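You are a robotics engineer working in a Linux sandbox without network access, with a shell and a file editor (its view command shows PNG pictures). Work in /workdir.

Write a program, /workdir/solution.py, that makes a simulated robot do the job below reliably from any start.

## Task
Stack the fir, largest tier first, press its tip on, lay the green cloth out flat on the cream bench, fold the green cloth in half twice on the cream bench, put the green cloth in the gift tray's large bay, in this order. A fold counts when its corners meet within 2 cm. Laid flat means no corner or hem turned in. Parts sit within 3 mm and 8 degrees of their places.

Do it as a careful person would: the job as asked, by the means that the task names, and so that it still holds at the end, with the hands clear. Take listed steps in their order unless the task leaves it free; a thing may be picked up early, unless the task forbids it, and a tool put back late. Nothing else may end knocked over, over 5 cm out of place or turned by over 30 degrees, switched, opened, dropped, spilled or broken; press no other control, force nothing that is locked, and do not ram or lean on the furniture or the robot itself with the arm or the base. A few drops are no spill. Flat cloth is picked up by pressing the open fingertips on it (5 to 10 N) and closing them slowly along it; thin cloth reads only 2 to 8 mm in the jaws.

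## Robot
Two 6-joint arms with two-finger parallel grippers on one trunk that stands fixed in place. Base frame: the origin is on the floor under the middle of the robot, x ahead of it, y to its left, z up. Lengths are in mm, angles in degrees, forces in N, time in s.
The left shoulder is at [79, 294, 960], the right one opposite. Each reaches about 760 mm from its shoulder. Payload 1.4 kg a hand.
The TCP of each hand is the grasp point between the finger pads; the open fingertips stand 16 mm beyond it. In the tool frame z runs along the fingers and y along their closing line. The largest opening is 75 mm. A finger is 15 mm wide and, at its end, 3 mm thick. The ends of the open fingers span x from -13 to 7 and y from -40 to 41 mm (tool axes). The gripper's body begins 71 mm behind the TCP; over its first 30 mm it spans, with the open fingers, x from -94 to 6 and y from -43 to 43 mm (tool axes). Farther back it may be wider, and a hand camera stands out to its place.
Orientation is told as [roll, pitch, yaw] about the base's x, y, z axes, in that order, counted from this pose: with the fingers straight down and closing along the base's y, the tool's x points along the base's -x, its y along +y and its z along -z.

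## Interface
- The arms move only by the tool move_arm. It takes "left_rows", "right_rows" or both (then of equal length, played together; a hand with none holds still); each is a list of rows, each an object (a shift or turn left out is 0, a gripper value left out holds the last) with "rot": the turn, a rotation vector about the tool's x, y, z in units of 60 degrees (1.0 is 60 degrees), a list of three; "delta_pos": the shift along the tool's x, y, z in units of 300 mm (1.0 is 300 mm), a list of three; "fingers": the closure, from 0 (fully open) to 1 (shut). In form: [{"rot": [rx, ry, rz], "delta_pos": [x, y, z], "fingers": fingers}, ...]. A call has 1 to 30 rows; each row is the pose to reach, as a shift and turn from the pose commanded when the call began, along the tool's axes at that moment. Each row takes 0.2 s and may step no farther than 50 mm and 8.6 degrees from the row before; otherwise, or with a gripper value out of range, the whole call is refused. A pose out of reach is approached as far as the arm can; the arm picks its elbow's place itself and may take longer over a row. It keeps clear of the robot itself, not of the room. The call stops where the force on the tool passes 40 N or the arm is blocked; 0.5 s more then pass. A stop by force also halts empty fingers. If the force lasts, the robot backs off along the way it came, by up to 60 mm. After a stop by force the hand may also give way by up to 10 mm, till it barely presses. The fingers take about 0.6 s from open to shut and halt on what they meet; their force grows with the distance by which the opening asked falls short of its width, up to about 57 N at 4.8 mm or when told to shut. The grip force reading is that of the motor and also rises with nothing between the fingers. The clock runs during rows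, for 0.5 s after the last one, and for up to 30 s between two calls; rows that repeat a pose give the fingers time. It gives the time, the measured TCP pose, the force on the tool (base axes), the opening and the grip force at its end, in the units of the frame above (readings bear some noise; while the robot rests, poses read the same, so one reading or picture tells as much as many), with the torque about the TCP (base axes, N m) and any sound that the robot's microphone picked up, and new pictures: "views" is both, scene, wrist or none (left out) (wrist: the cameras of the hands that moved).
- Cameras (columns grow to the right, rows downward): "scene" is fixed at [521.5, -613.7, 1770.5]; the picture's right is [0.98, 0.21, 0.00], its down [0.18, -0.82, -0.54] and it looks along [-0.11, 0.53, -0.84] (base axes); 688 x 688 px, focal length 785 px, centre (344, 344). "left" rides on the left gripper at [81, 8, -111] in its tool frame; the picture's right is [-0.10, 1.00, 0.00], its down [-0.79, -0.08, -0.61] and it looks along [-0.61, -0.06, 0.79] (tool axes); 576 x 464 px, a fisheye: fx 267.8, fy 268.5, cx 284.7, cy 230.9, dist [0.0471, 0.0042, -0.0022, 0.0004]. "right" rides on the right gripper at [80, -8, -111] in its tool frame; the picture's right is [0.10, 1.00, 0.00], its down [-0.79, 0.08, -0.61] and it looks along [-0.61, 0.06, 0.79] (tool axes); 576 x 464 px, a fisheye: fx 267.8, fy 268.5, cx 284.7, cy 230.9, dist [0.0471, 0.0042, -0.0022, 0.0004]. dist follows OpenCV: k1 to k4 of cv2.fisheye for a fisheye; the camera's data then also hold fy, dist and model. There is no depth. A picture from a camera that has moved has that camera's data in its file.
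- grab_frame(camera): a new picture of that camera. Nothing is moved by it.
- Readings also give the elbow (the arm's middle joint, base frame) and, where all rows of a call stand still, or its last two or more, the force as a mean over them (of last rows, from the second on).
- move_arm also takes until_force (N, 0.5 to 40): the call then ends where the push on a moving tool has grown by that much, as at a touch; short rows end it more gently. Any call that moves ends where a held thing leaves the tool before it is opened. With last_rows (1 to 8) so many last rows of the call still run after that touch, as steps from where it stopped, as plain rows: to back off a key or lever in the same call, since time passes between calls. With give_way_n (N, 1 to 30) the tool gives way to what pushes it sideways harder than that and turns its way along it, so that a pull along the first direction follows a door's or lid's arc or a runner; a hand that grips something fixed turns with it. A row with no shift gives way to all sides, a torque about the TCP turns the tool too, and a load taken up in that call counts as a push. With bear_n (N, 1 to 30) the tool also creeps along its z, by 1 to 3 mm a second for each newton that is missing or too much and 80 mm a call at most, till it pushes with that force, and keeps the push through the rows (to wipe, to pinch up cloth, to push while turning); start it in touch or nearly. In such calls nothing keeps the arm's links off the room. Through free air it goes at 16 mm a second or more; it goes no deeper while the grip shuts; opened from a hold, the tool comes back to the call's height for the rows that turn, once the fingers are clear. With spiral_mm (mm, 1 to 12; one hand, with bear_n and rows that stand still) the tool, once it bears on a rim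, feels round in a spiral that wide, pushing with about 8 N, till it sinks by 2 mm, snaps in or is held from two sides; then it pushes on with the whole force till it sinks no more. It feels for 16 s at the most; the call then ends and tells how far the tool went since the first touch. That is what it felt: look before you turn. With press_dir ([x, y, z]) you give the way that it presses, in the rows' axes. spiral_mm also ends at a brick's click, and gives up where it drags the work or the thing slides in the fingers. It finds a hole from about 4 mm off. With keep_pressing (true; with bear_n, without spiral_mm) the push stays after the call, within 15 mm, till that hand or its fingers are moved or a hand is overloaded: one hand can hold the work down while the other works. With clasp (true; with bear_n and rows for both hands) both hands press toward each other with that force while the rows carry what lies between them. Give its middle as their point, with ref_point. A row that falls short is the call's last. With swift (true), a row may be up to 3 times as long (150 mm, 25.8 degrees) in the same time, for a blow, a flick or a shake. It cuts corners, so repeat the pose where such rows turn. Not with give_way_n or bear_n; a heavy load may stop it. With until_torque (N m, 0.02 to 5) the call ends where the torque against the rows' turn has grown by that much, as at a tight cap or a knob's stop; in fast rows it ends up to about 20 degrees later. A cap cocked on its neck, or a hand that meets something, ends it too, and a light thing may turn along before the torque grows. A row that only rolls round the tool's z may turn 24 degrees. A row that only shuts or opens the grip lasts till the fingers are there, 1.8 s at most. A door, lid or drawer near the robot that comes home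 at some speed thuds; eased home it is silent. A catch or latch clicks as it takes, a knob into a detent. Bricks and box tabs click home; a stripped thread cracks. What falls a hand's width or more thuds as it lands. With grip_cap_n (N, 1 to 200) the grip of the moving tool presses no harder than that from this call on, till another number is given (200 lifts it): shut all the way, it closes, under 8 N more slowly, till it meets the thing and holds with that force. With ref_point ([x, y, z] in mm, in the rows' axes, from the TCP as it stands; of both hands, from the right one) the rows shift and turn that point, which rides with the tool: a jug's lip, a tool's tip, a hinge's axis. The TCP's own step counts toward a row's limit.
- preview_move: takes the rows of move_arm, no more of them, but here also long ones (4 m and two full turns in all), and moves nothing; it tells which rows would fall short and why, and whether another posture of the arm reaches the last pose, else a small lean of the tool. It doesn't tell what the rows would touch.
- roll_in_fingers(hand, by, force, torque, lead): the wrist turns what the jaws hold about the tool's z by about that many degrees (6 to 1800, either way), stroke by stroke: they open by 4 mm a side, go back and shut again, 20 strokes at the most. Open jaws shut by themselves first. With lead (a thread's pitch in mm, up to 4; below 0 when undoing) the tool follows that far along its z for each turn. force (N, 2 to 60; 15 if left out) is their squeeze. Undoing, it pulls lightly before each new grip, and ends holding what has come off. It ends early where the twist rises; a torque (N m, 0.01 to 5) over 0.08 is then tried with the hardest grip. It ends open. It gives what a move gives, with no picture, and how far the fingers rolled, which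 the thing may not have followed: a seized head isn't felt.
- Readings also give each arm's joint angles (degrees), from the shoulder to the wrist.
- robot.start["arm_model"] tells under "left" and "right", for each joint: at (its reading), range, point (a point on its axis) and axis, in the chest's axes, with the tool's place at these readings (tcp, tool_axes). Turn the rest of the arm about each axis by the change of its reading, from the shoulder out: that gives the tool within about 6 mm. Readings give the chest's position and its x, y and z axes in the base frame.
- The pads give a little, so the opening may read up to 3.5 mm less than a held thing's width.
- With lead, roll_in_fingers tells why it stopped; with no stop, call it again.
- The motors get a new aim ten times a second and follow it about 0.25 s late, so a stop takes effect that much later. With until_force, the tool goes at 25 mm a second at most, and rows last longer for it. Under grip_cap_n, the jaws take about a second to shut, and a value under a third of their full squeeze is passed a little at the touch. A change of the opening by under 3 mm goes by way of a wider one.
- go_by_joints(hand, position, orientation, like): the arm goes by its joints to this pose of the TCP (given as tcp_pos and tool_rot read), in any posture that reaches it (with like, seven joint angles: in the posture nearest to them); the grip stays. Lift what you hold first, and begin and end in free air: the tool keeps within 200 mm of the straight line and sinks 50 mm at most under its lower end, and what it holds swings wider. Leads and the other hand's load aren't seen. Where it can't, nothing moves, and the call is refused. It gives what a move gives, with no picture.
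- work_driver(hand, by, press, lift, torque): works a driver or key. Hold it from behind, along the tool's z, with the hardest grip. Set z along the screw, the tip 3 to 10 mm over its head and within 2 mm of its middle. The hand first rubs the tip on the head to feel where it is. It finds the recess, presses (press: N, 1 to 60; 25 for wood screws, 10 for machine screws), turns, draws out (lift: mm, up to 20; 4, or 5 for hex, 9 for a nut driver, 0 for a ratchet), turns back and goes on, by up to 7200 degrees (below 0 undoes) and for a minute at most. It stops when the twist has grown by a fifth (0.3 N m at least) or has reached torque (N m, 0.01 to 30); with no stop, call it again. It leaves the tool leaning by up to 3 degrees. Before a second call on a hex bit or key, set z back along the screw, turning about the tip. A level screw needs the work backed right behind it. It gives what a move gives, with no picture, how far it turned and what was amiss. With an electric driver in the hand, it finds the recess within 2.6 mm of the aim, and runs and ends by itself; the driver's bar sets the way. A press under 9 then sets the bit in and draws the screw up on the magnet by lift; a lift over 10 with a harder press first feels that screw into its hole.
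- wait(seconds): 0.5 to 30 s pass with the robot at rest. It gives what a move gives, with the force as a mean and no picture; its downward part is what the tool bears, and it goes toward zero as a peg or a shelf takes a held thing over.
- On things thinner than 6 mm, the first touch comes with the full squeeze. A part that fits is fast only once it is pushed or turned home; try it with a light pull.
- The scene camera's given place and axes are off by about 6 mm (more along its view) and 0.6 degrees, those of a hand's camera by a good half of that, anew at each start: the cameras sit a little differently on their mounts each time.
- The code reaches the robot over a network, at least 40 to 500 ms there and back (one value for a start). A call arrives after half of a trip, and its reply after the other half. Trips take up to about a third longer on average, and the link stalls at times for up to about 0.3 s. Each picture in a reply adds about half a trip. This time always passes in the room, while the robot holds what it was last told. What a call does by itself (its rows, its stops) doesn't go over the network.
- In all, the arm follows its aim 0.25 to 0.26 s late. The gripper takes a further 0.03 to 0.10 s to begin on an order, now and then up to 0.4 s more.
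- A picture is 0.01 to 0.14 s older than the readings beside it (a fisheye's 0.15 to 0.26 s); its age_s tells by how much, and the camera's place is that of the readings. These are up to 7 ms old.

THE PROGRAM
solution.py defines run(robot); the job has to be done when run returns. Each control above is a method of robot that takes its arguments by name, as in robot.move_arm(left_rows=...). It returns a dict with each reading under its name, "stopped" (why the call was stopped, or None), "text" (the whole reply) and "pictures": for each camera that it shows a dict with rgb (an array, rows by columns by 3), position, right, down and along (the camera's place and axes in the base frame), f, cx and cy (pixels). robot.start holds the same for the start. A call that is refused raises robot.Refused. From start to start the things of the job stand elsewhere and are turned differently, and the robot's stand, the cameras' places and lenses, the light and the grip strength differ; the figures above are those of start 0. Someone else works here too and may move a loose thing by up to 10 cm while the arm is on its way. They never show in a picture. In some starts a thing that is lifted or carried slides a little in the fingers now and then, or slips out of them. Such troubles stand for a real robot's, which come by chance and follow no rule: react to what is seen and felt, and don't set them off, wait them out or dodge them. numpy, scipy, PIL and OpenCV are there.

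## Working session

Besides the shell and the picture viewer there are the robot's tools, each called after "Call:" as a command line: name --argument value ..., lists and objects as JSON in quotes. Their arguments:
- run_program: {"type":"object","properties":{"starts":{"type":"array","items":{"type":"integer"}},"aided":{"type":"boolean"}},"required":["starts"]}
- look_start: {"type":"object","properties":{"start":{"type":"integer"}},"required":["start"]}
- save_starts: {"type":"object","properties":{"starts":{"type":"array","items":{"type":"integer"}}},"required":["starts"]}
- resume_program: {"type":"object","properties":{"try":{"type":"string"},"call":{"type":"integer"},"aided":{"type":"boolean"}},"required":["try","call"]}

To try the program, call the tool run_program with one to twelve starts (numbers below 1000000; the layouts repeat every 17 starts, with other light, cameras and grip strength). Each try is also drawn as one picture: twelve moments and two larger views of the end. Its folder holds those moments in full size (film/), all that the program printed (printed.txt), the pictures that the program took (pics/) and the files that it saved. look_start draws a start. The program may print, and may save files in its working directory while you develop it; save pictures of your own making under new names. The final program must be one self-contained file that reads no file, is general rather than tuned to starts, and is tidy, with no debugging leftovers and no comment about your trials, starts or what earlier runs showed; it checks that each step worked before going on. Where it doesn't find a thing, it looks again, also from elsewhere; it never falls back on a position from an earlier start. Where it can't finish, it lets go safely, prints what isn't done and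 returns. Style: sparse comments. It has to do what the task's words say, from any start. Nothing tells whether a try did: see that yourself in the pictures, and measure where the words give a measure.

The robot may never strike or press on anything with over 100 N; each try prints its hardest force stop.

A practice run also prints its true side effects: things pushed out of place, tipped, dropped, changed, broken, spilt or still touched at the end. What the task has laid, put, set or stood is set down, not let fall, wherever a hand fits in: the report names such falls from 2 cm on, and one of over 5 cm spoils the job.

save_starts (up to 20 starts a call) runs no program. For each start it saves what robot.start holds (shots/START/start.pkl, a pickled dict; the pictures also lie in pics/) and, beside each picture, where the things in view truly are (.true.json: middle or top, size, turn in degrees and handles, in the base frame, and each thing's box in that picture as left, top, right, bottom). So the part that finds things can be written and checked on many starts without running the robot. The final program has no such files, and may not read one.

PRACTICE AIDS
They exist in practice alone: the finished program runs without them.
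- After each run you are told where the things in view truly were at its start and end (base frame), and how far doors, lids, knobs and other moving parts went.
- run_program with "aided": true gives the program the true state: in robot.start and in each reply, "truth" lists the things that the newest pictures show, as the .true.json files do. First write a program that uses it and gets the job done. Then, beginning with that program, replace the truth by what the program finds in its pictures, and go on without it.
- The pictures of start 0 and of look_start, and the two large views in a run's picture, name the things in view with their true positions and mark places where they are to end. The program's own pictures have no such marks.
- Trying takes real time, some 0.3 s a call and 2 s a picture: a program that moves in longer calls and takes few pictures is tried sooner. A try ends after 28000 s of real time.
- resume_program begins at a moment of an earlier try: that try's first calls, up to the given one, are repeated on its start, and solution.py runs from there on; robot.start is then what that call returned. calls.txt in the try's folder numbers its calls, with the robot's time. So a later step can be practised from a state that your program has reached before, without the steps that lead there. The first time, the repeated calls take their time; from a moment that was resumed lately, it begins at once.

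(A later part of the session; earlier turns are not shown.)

View /workdir/dev/a.jpg

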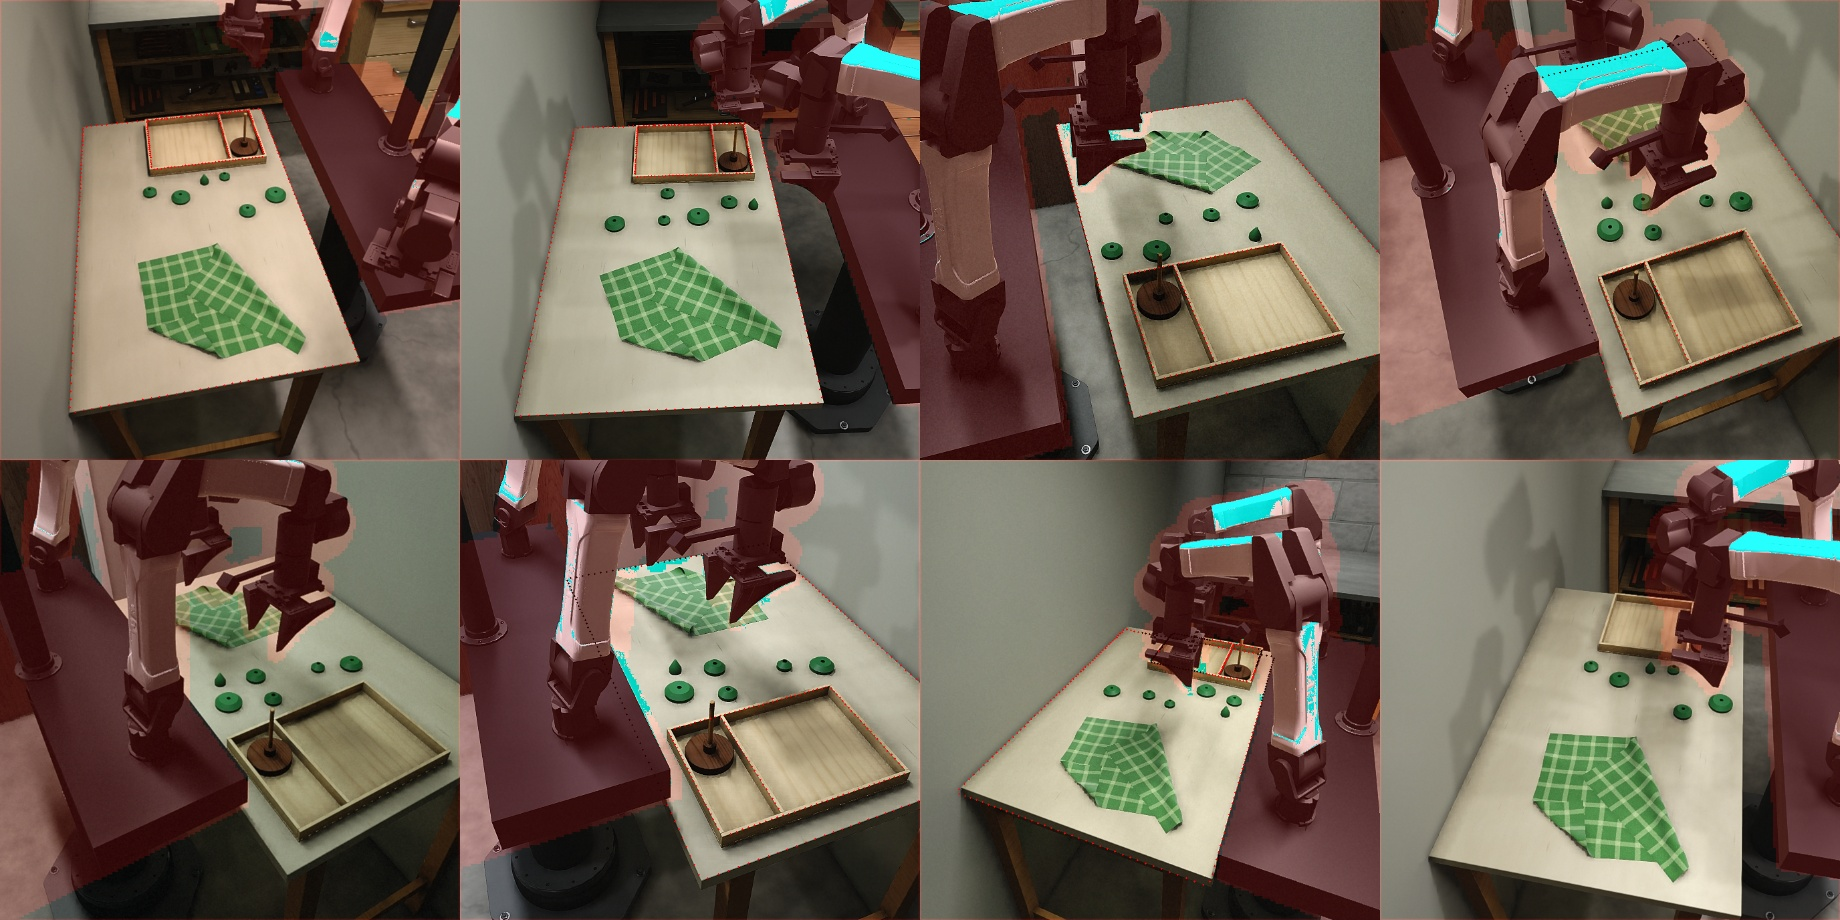

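```bash
cd /workdir; wc -l src/*.py; ls dev | head -100
```

```text
   121 src/a_geometry.py
   237 src/b_vision.py
   238 src/c_arm.py
   290 src/d_cell.py
   591 src/e_fir.py
   126 src/f_shape.py
   174 src/g_strokes.py
   438 src/h_cloth.py
    28 src/z_main.py
  2243 total
a.jpg
an1.py
an10.py
an11.py
an12.py
an13.py
an14.py
an15.py
an16.py
an17.py
an18.py
an2.py
an3.py
an4.py
an5.py
an6.py
an7.py
an8.py
an9.py
base0.py
blob.py
build.sh
common.py
devtail.py
e.py
e1.py
e2.py
e3.py
ed.py
film.py
fits3.pkl
last.sh
lib.py
m0.jpg
m1.jpg
m2.jpg
o1.txt
o2.txt
pnp.py
rep.py
sheet.py
src_v1
src_v10
src_v11
src_v12
src_v2
src_v3
src_v4
src_v5
src_v6
src_v7
src_v8
src_v9
stage.py
state.py
t.py
t10.py
t11.py
t12.py
t13.py
t14.py
t15.py
t16.py
t17.py
t18.py
t19.py
t2.py
t20.py
t21.py
t22.py
t23.py
t24.py
t3.py
t4.py
t5.py
t6.py
t7.py
t8.py
t9.py
t_room.py
th_003_start0_left.pkl
th_003_start0_right.pkl
views3.pkl
x1.py
x10.py
x11.py
x12.py
x13.py
x14.py
x15.py
x16.py
x2.py
x3.py
x4.py
x5.py
x6.py
x7.py
x8.py
x9.py
xl2.py
```

```bash
cd /workdir; cat src/a_geometry.py src/b_vision.py
```

```text
"""Stack the fir, then flatten and fold the cloth and pack it into the gift tray.

Lengths are in mm and angles in degrees. A hand's pose is the point between
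its fingertips and its rotation matrix.
"""
import copy
import functools
import itertools

import cv2
import numpy as np
from scipy.ndimage import gaussian_filter1d, map_coordinates
from scipy.optimize import least_squares, linear_sum_assignment
from scipy.spatial.distance import cdist
from scipy.spatial.transform import Rotation

BENCH_Z = 740.0
BENCH_SIZE = np.array([580.0, 900.0])
TRAY_SIZE = np.array([336.0, 236.0])
TRAY_RIM_Z = BENCH_Z + 30
TRAY_FLOOR_Z = BENCH_Z + 5
BAY_CENTRE = np.array([50.0, 0.0])
BAY_SIZE = 224.0
SMALL_BAY = np.array([-115.0, 0.0]), np.array([94.0, BAY_SIZE])

UP = np.array([0.0, 0.0, 1.0])
DOWN = np.diag([-1.0, 1.0, -1.0])


class Failed(Exception):
    """A step that could not be done."""


# ---------------------------------------------------------------- geometry

def norm(v):
    return np.linalg.norm(v, axis=-1)


def unit(v):
    v = np.asarray(v, float)
    return v / np.maximum(norm(v), 1e-9)[..., None]


def dot(a, b):
    return (a * b).sum(-1)


def perp(v):
    return np.stack([-v[..., 1], v[..., 0]], -1)


def bearing(v):
    v = np.asarray(v)
    return np.degrees(np.arctan2(v[..., 1], v[..., 0]))


def heading(angle):
    return np.stack([np.cos(np.radians(angle)), np.sin(np.radians(angle))], -1)


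def angle_between(a, b):
    return np.degrees(np.arccos(np.clip(a @ b, -1, 1)))


def wrap(angle, period=360):
    return (angle + period / 2) % period - period / 2


def at(xy, z):
    xy = np.asarray(xy, float)[..., :2]
    return np.concatenate([xy, np.broadcast_to(z, xy.shape[:-1])[..., None]], -1)


def turn(vector):
    return cv2.Rodrigues(np.radians(np.asarray(vector, float)))[0]


def turn_of(R):
    return Rotation.from_matrix(R).as_rotvec(degrees=True)


def attitude(yaw, lean):
    """Jaws level; with a positive lean the fingers point along the yaw."""
    return turn([0, 0, yaw]) @ turn([0, -lean, 0]) @ DOWN


def place(frame, points):
    """Points given in a planar frame (x, y, yaw), in the room."""
    points, u = np.asarray(points, float), heading(frame[2])
    return np.asarray(frame[:2]) + points[..., :1] * u + points[..., 1:2] * perp(u)


def local(frame, points):
    d, u = np.asarray(points, float)[..., :2] - frame[:2], heading(frame[2])
    return np.stack([d @ u, d @ perp(u)], -1)


def ahead(frame, distance):
    return np.array([*place(frame, [distance, 0]), frame[2]])


def box(size):
    return np.array([[-1, -1], [1, -1], [1, 1], [-1, 1]]) * np.asarray(size) / 2


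def along(a, b, step, margin=0.0):
    a, b = np.asarray(a, float), np.asarray(b, float)
    length = norm(b - a)
    return a + np.linspace(margin, length - margin, max(2, int(length / step)))[:, None] * unit(b - a)


def sides(polygon, step, margin):
    """Points on a counter-clockwise polygon, with their inward normals."""
    points, inward = [], []
    for a, b in zip(polygon, np.roll(polygon, -1, 0)):
        points.append(along(a, b, step, margin))
        inward.append(np.tile(perp(unit(b - a)), (len(points[-1]), 1)))
    return np.vstack(points), np.vstack(inward)


# ------------------------------------------------------------------ vision

class View:
    """A picture with its camera."""

    def __init__(self, picture):
        self.rgb = np.asarray(picture['rgb'], np.float32)
        self.t = np.array(picture['position'], float)
        self.R = np.array([picture[k] for k in ('right', 'down', 'along')], float).T
        self.f = np.array([picture['f'], picture.get('fy', picture['f'])])
        self.c = np.array([picture['cx'], picture['cy']])
        self.lens = picture.get('dist') if picture.get('model') == 'fisheye' else None
        soft = cv2.GaussianBlur(self.rgb, (0, 0), 0.7)
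        self.red, self.grey = 2 * soft[..., 0] - soft[..., 1], soft.mean(2)
        tint = (soft[..., 1] + 1) / (soft[..., 0] + 1)
        pale = (self.grey >= np.percentile(self.grey, 70)) & (np.abs(tint - 0.98) < 0.09)
        balanced = soft[..., 0] * (np.median(tint[pale]) if pale.any() else 1)
        self.green = (soft[..., 1] - balanced) / (soft[..., 1] + balanced + 20)
        self.blind = np.ones(self.grey.shape, bool)
        self.blind[2:-2, 2:-2] = False
        if self.lens is not None:
            v, u = np.indices(self.grey.shape)
            self.blind |= np.hypot(u - self.c[0], v - self.c[1]) > 1.07 * self.f[0]

    def posed(self, t, R):
        view = copy.copy(self)
        view.t, view.R = t, R
        return view

    def moved(self, twist, pivot):
        R = turn(twist[3:6])
        return self.posed(pivot + twist[:3] + R @ (self.t - pivot), R @ self.R)

    def bend(self, angle):
        return angle * (1 + sum(k * angle ** (2 * i + 2) for i, k in enumerate(self.lens)))

    def project(self, points):
        q = (np.asarray(points, float) - self.t) @ self.R
        if self.lens is None:
            return self.c + self.f * q[..., :2] / np.maximum(q[..., 2:], 1)
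        angle = np.minimum(np.arctan2(norm(q[..., :2]), q[..., 2]), 1.6)
        return self.c + self.f * unit(q[..., :2]) * self.bend(angle)[..., None]

    def rays(self, pixels):
        q = (np.asarray(pixels, float) - self.c) / self.f
        if self.lens is not None:
            angles = np.linspace(0, 1.5, 300)
            q = unit(q) * np.tan(np.interp(norm(q), self.bend(angles), angles))[..., None]
        return unit(at(q, 1.0)) @ self.R.T

    def cast(self, pixels, z):
        rays = self.rays(pixels)
        return (self.t + rays * ((z - self.t[2]) / np.minimum(rays[..., 2:], -1e-3)))[..., :2]

    def sample(self, image, points):
        return pick(image, self.project(points))

    def normals(self, points, inward):
        """Picture normals of level edges, toward the side that inward names."""
        pixels = self.project(points)
        n = perp(unit(self.project(points + at(perp(inward), 0.0)) - pixels))
        return n * np.sign(((self.project(points + at(inward, 0.0)) - pixels) * n).sum(1))[:, None]


def pick(image, pixels):
    where = [pixels[..., 1], pixels[..., 0]]
    if image.dtype == bool:
        return map_coordinates(image.view(np.uint8), where, order=0, mode='nearest') > 0
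    return map_coordinates(image, where, order=1, mode='nearest')


def grid(low, high, step):
    return np.stack(np.meshgrid(*(np.arange(a, b, step) for a, b in zip(low, high)), indexing='ij'), -1)


def scan_edges(image, blind, pixels, normals, reach, contrast):
    """Rising edges along each normal: their offsets and their weights from 0 to 1."""
    s = np.arange(-np.ceil(reach) - 2, np.ceil(reach) + 2.1, 0.5)
    line = pixels[:, None] + s[:, None] * normals[:, None]
    profile = sum(pick(image, line + k * perp(normals)[:, None]) for k in (-1, 0, 1)) / 3
    hidden = pick(blind, line)
    rise = profile[:, 4:] - profile[:, :-4]
    a, b, c = rise[:, :-2], rise[:, 1:-1], rise[:, 2:]
    peak = (b >= a) & (b > c) & (b > contrast / 3) & ~hidden[:, :-6] & ~hidden[:, 6:]
    offsets = s[3:-3] + 0.25 * np.clip((a - c) / np.minimum(a - 2 * b + c, -1e-9), -1, 1)
    return offsets, peak * np.minimum(b / contrast, 1)


def fit_edges(image, blind, draw, cov, contrast, noise=1.0):
    """Fit a model's outline to a picture, starting from zero parameters with covariance cov.

    draw(x) gives the outline's pixels and its normals toward the brighter side.
    Returns x, the information that the picture gave, and which points were matched.
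    """
    def linearise(x):
        pixels, normals = draw(x)
        steps = [((draw(x + e)[0] - pixels) * normals).sum(1) for e in np.eye(len(x)) * 0.05]
        return pixels, normals, np.array(steps).T / 0.05

    rng = np.random.default_rng(0)
    prior = np.linalg.inv(cov)
    x, spread = np.zeros(len(cov)), 1.5 * cov
    for _ in range(12):
        pixels, normals, J = linearise(x)
        shown = ~pick(blind, pixels)
        if shown.sum() < 4:
            return x, np.zeros_like(cov), np.zeros(len(pixels), bool)
        width = np.median(np.sqrt(((J @ spread) * J).sum(1))[shown])
        if width < 0.8:
            break
        offsets, weights = scan_edges(image, blind, pixels, normals, min(4 * width + 3, 80), contrast)
        blur = max(2.0, 0.8 * width)
        score = cv2.GaussianBlur(weights, (2 * int(3 * blur) + 1, 1), blur) * blur * 2.5
        score = np.pad(np.minimum(score, 1), ((0, 0), (1, 1)))
        tries = rng.multivariate_normal(np.zeros(len(x)), spread, 1500)
        index = np.clip(np.rint(2 * tries @ J.T).astype(int) + score.shape[1] // 2, 0, score.shape[1] - 1)
        merit = score[np.arange(len(J)), index].sum(1) - 0.15 * (((x + tries) @ prior) * (x + tries)).sum(1)
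        best = tries[np.argsort(merit)[-60:]]
        x, spread = x + best.mean(0), 0.9 * np.atleast_2d(np.cov(best.T)) + 0.12 * spread
    for reach in (3.0, 2.0, 1.5, 1.2):
        pixels, normals, J = linearise(x)
        offsets, weights = scan_edges(image, blind, pixels, normals, 1.5 * reach, contrast)
        weights = weights * np.exp(-(offsets / reach) ** 2)
        rows, nearest = np.arange(len(J)), weights.argmax(1)
        offset, weight = offsets[rows, nearest], weights[rows, nearest]
        info = J.T @ (J * weight[:, None]) / noise ** 2
        x = x + np.linalg.solve(info + prior, J.T @ (weight * offset) / noise ** 2 - prior @ x)
    return x, info, weight > 0.2


def tray_walls(step):
    """Points on the middle of the tray's walls and divider, with their normals."""
    points, normals = sides(box(TRAY_SIZE - 6), step, 10)
    x = BAY_CENTRE[0] - BAY_SIZE / 2 - 3
    divider = along([x, -BAY_SIZE / 2], [x, BAY_SIZE / 2], step, 8)
    return np.vstack([points, divider]), np.vstack([normals, np.tile([1.0, 0.0], (len(divider), 1))])


def bench_edges(bench):
    """Points on the bench's edges, with the directions toward their brighter side."""
    points, inward = sides(box(BENCH_SIZE), 16, 10)
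    return at(place(bench, points), BENCH_Z), place([0, 0, bench[2]], inward)


def tray_edges(tray, eye):
    """The same for those edges of the tray's rim that face the eye (given in the tray's frame)."""
    walls, normals = tray_walls(10)
    normals = normals * np.where(dot(walls - eye, normals) > 0, 1, -1)[:, None]
    return at(place(tray, walls - 3 * normals), TRAY_RIM_Z), place([0, 0, tray[2]], normals)


def room_edges(bench, tray, eye):
    return [np.vstack(values) for values in zip(bench_edges(bench), tray_edges(tray, eye))]


def search_outline(view, points, bright, z, yaws, bench=None):
    """The planar frames at which an outline, brighter toward its normals, fits best; on the bench, if given."""
    step, low = 2.0, np.array([0.0, -800.0])
    room = at(grid(low, [1100, 800], step), z)
    plan = cv2.GaussianBlur(np.log(view.sample(view.grey, room) + 15), (0, 0), 0.8)
    usable = ~view.sample(view.blind, room)
    if bench is not None:
        usable &= (np.abs(local(bench, room)) < BENCH_SIZE / 2 + 60).all(-1)
    slope = np.stack(np.gradient(plan), -1) * usable[..., None]
    slope = (slope / (norm(slope)[..., None] + 0.04)).astype(np.float32)
    found, frames = [], []
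    for yaw in yaws:
        cells = np.rint(place([0, 0, yaw], points) / step).astype(int)
        corner = cells.min(0)
        pattern = np.zeros((*(cells.max(0) - corner + 1), 2), np.float32)
        pattern[tuple((cells - corner).T)] = place([0, 0, yaw], bright)
        scores = cv2.matchTemplate(slope, pattern, cv2.TM_CCORR)
        for _ in range(4):
            _, score, _, spot = cv2.minMaxLoc(scores)
            found.append((score, *(low + (np.array(spot[::-1]) - corner) * step), yaw))
            cv2.circle(scores, spot, 12, 0, -1)
    for _, *frame in sorted(found, reverse=True):
        if all(norm(other[:2] - frame[:2]) > 24 for other in frames):
            frames.append(np.array(frame))
    return frames[:4]


def find_tray(view, bench):
    """The tray's frame in a view whose pose is known, or None."""
    def fit(tray):
        def draw(x):
            edge, bright = tray_edges(tray + x, local(tray, view.t))
            return view.project(edge), view.normals(edge, bright)

        x, _, matched = fit_edges(view.grey, view.blind, draw, np.diag([9.0, 9.0, 0.6]), 25)
        return matched.mean(), 1 - pick(view.blind, draw(x)[0]).mean(), tray + x

    walls, normals = tray_walls(3)
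    trays = search_outline(view, np.vstack([walls - 3 * normals, walls + 3 * normals]),
                           np.vstack([normals, -normals]), TRAY_RIM_Z, np.arange(-30, 30.1, 1.5), bench)
    matched, shown, tray = max(map(fit, trays), key=lambda option: option[0])
    say('   tray fit', round(matched, 2), round(shown, 2))  #dev
    return tray if matched > max(0.4, 0.75 * shown) else None


def fit_room(view, frames, edges, cov):
    """Fit a camera's pose and some frames to their edges. Returns the matched and the shown share, the view and the frames."""
    def draw(x):
        trial = view.moved(x, view.t)
        edge, bright = edges(*(frames + x[6:].reshape(-1, 3)))
        return trial.project(edge), trial.normals(edge, bright)

    x, _, matched = fit_edges(view.grey, view.blind, draw, cov, 25)
    return matched.mean(), 1 - pick(view.blind, draw(x)[0]).mean(), view.moved(x, view.t), *(frames + x[6:].reshape(-1, 3))


def find_room(view):
    """The scene camera's corrected pose and the frames of the bench and the tray, or None."""
    def doubts(frames, points, spread):
        """The covariance of camera and frames, given that some points already lie within a few pixels of their places."""
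        def pixels(x):
            return view.moved(x, view.t).project(points(*(frames + x[6:].reshape(-1, 3)))).ravel()

        cov = np.diag(np.square([7, 7, 7, 0.5, 0.5, 0.5] + [12, 12, 0.7] * len(frames)))
        cov[:3, :3] += 15 ** 2 * np.outer(view.R[:, 2], view.R[:, 2])
        J = np.array([pixels(e) - pixels(0 * e) for e in np.eye(len(cov))]).T / spread
        return np.linalg.inv(np.linalg.inv(cov) + 2 * J.T @ J / len(J))

    points, inward = sides(box(BENCH_SIZE), 4, 10)
    benches = search_outline(view, np.vstack([points + k * inward for k in range(-8, 9, 2)]),
                             np.tile(inward, (9, 1)), BENCH_Z, np.arange(-10, 10.1, 1.0))
    fits = [fit_room(view, [bench], bench_edges, doubts([bench], lambda frame: at(frame, BENCH_Z), spread))
            for bench in benches for spread in (2, 4, 7)]
    say('   room fits', [round(f[0], 2) for f in fits], round(fits[0][1], 2))  #dev
    matched, shown, view, bench = max(fits, key=lambda fit: fit[0])
    tray = find_tray(view, bench) if matched > max(0.3, 0.7 * shown) else None
    if tray is None:
        return None
    edges = functools.partial(room_edges, eye=local(tray, view.t))
    return fit_room(view, [bench, tray], edges, doubts([bench, tray], lambda *frames: edges(*frames)[0], 0.3))[2:]
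```

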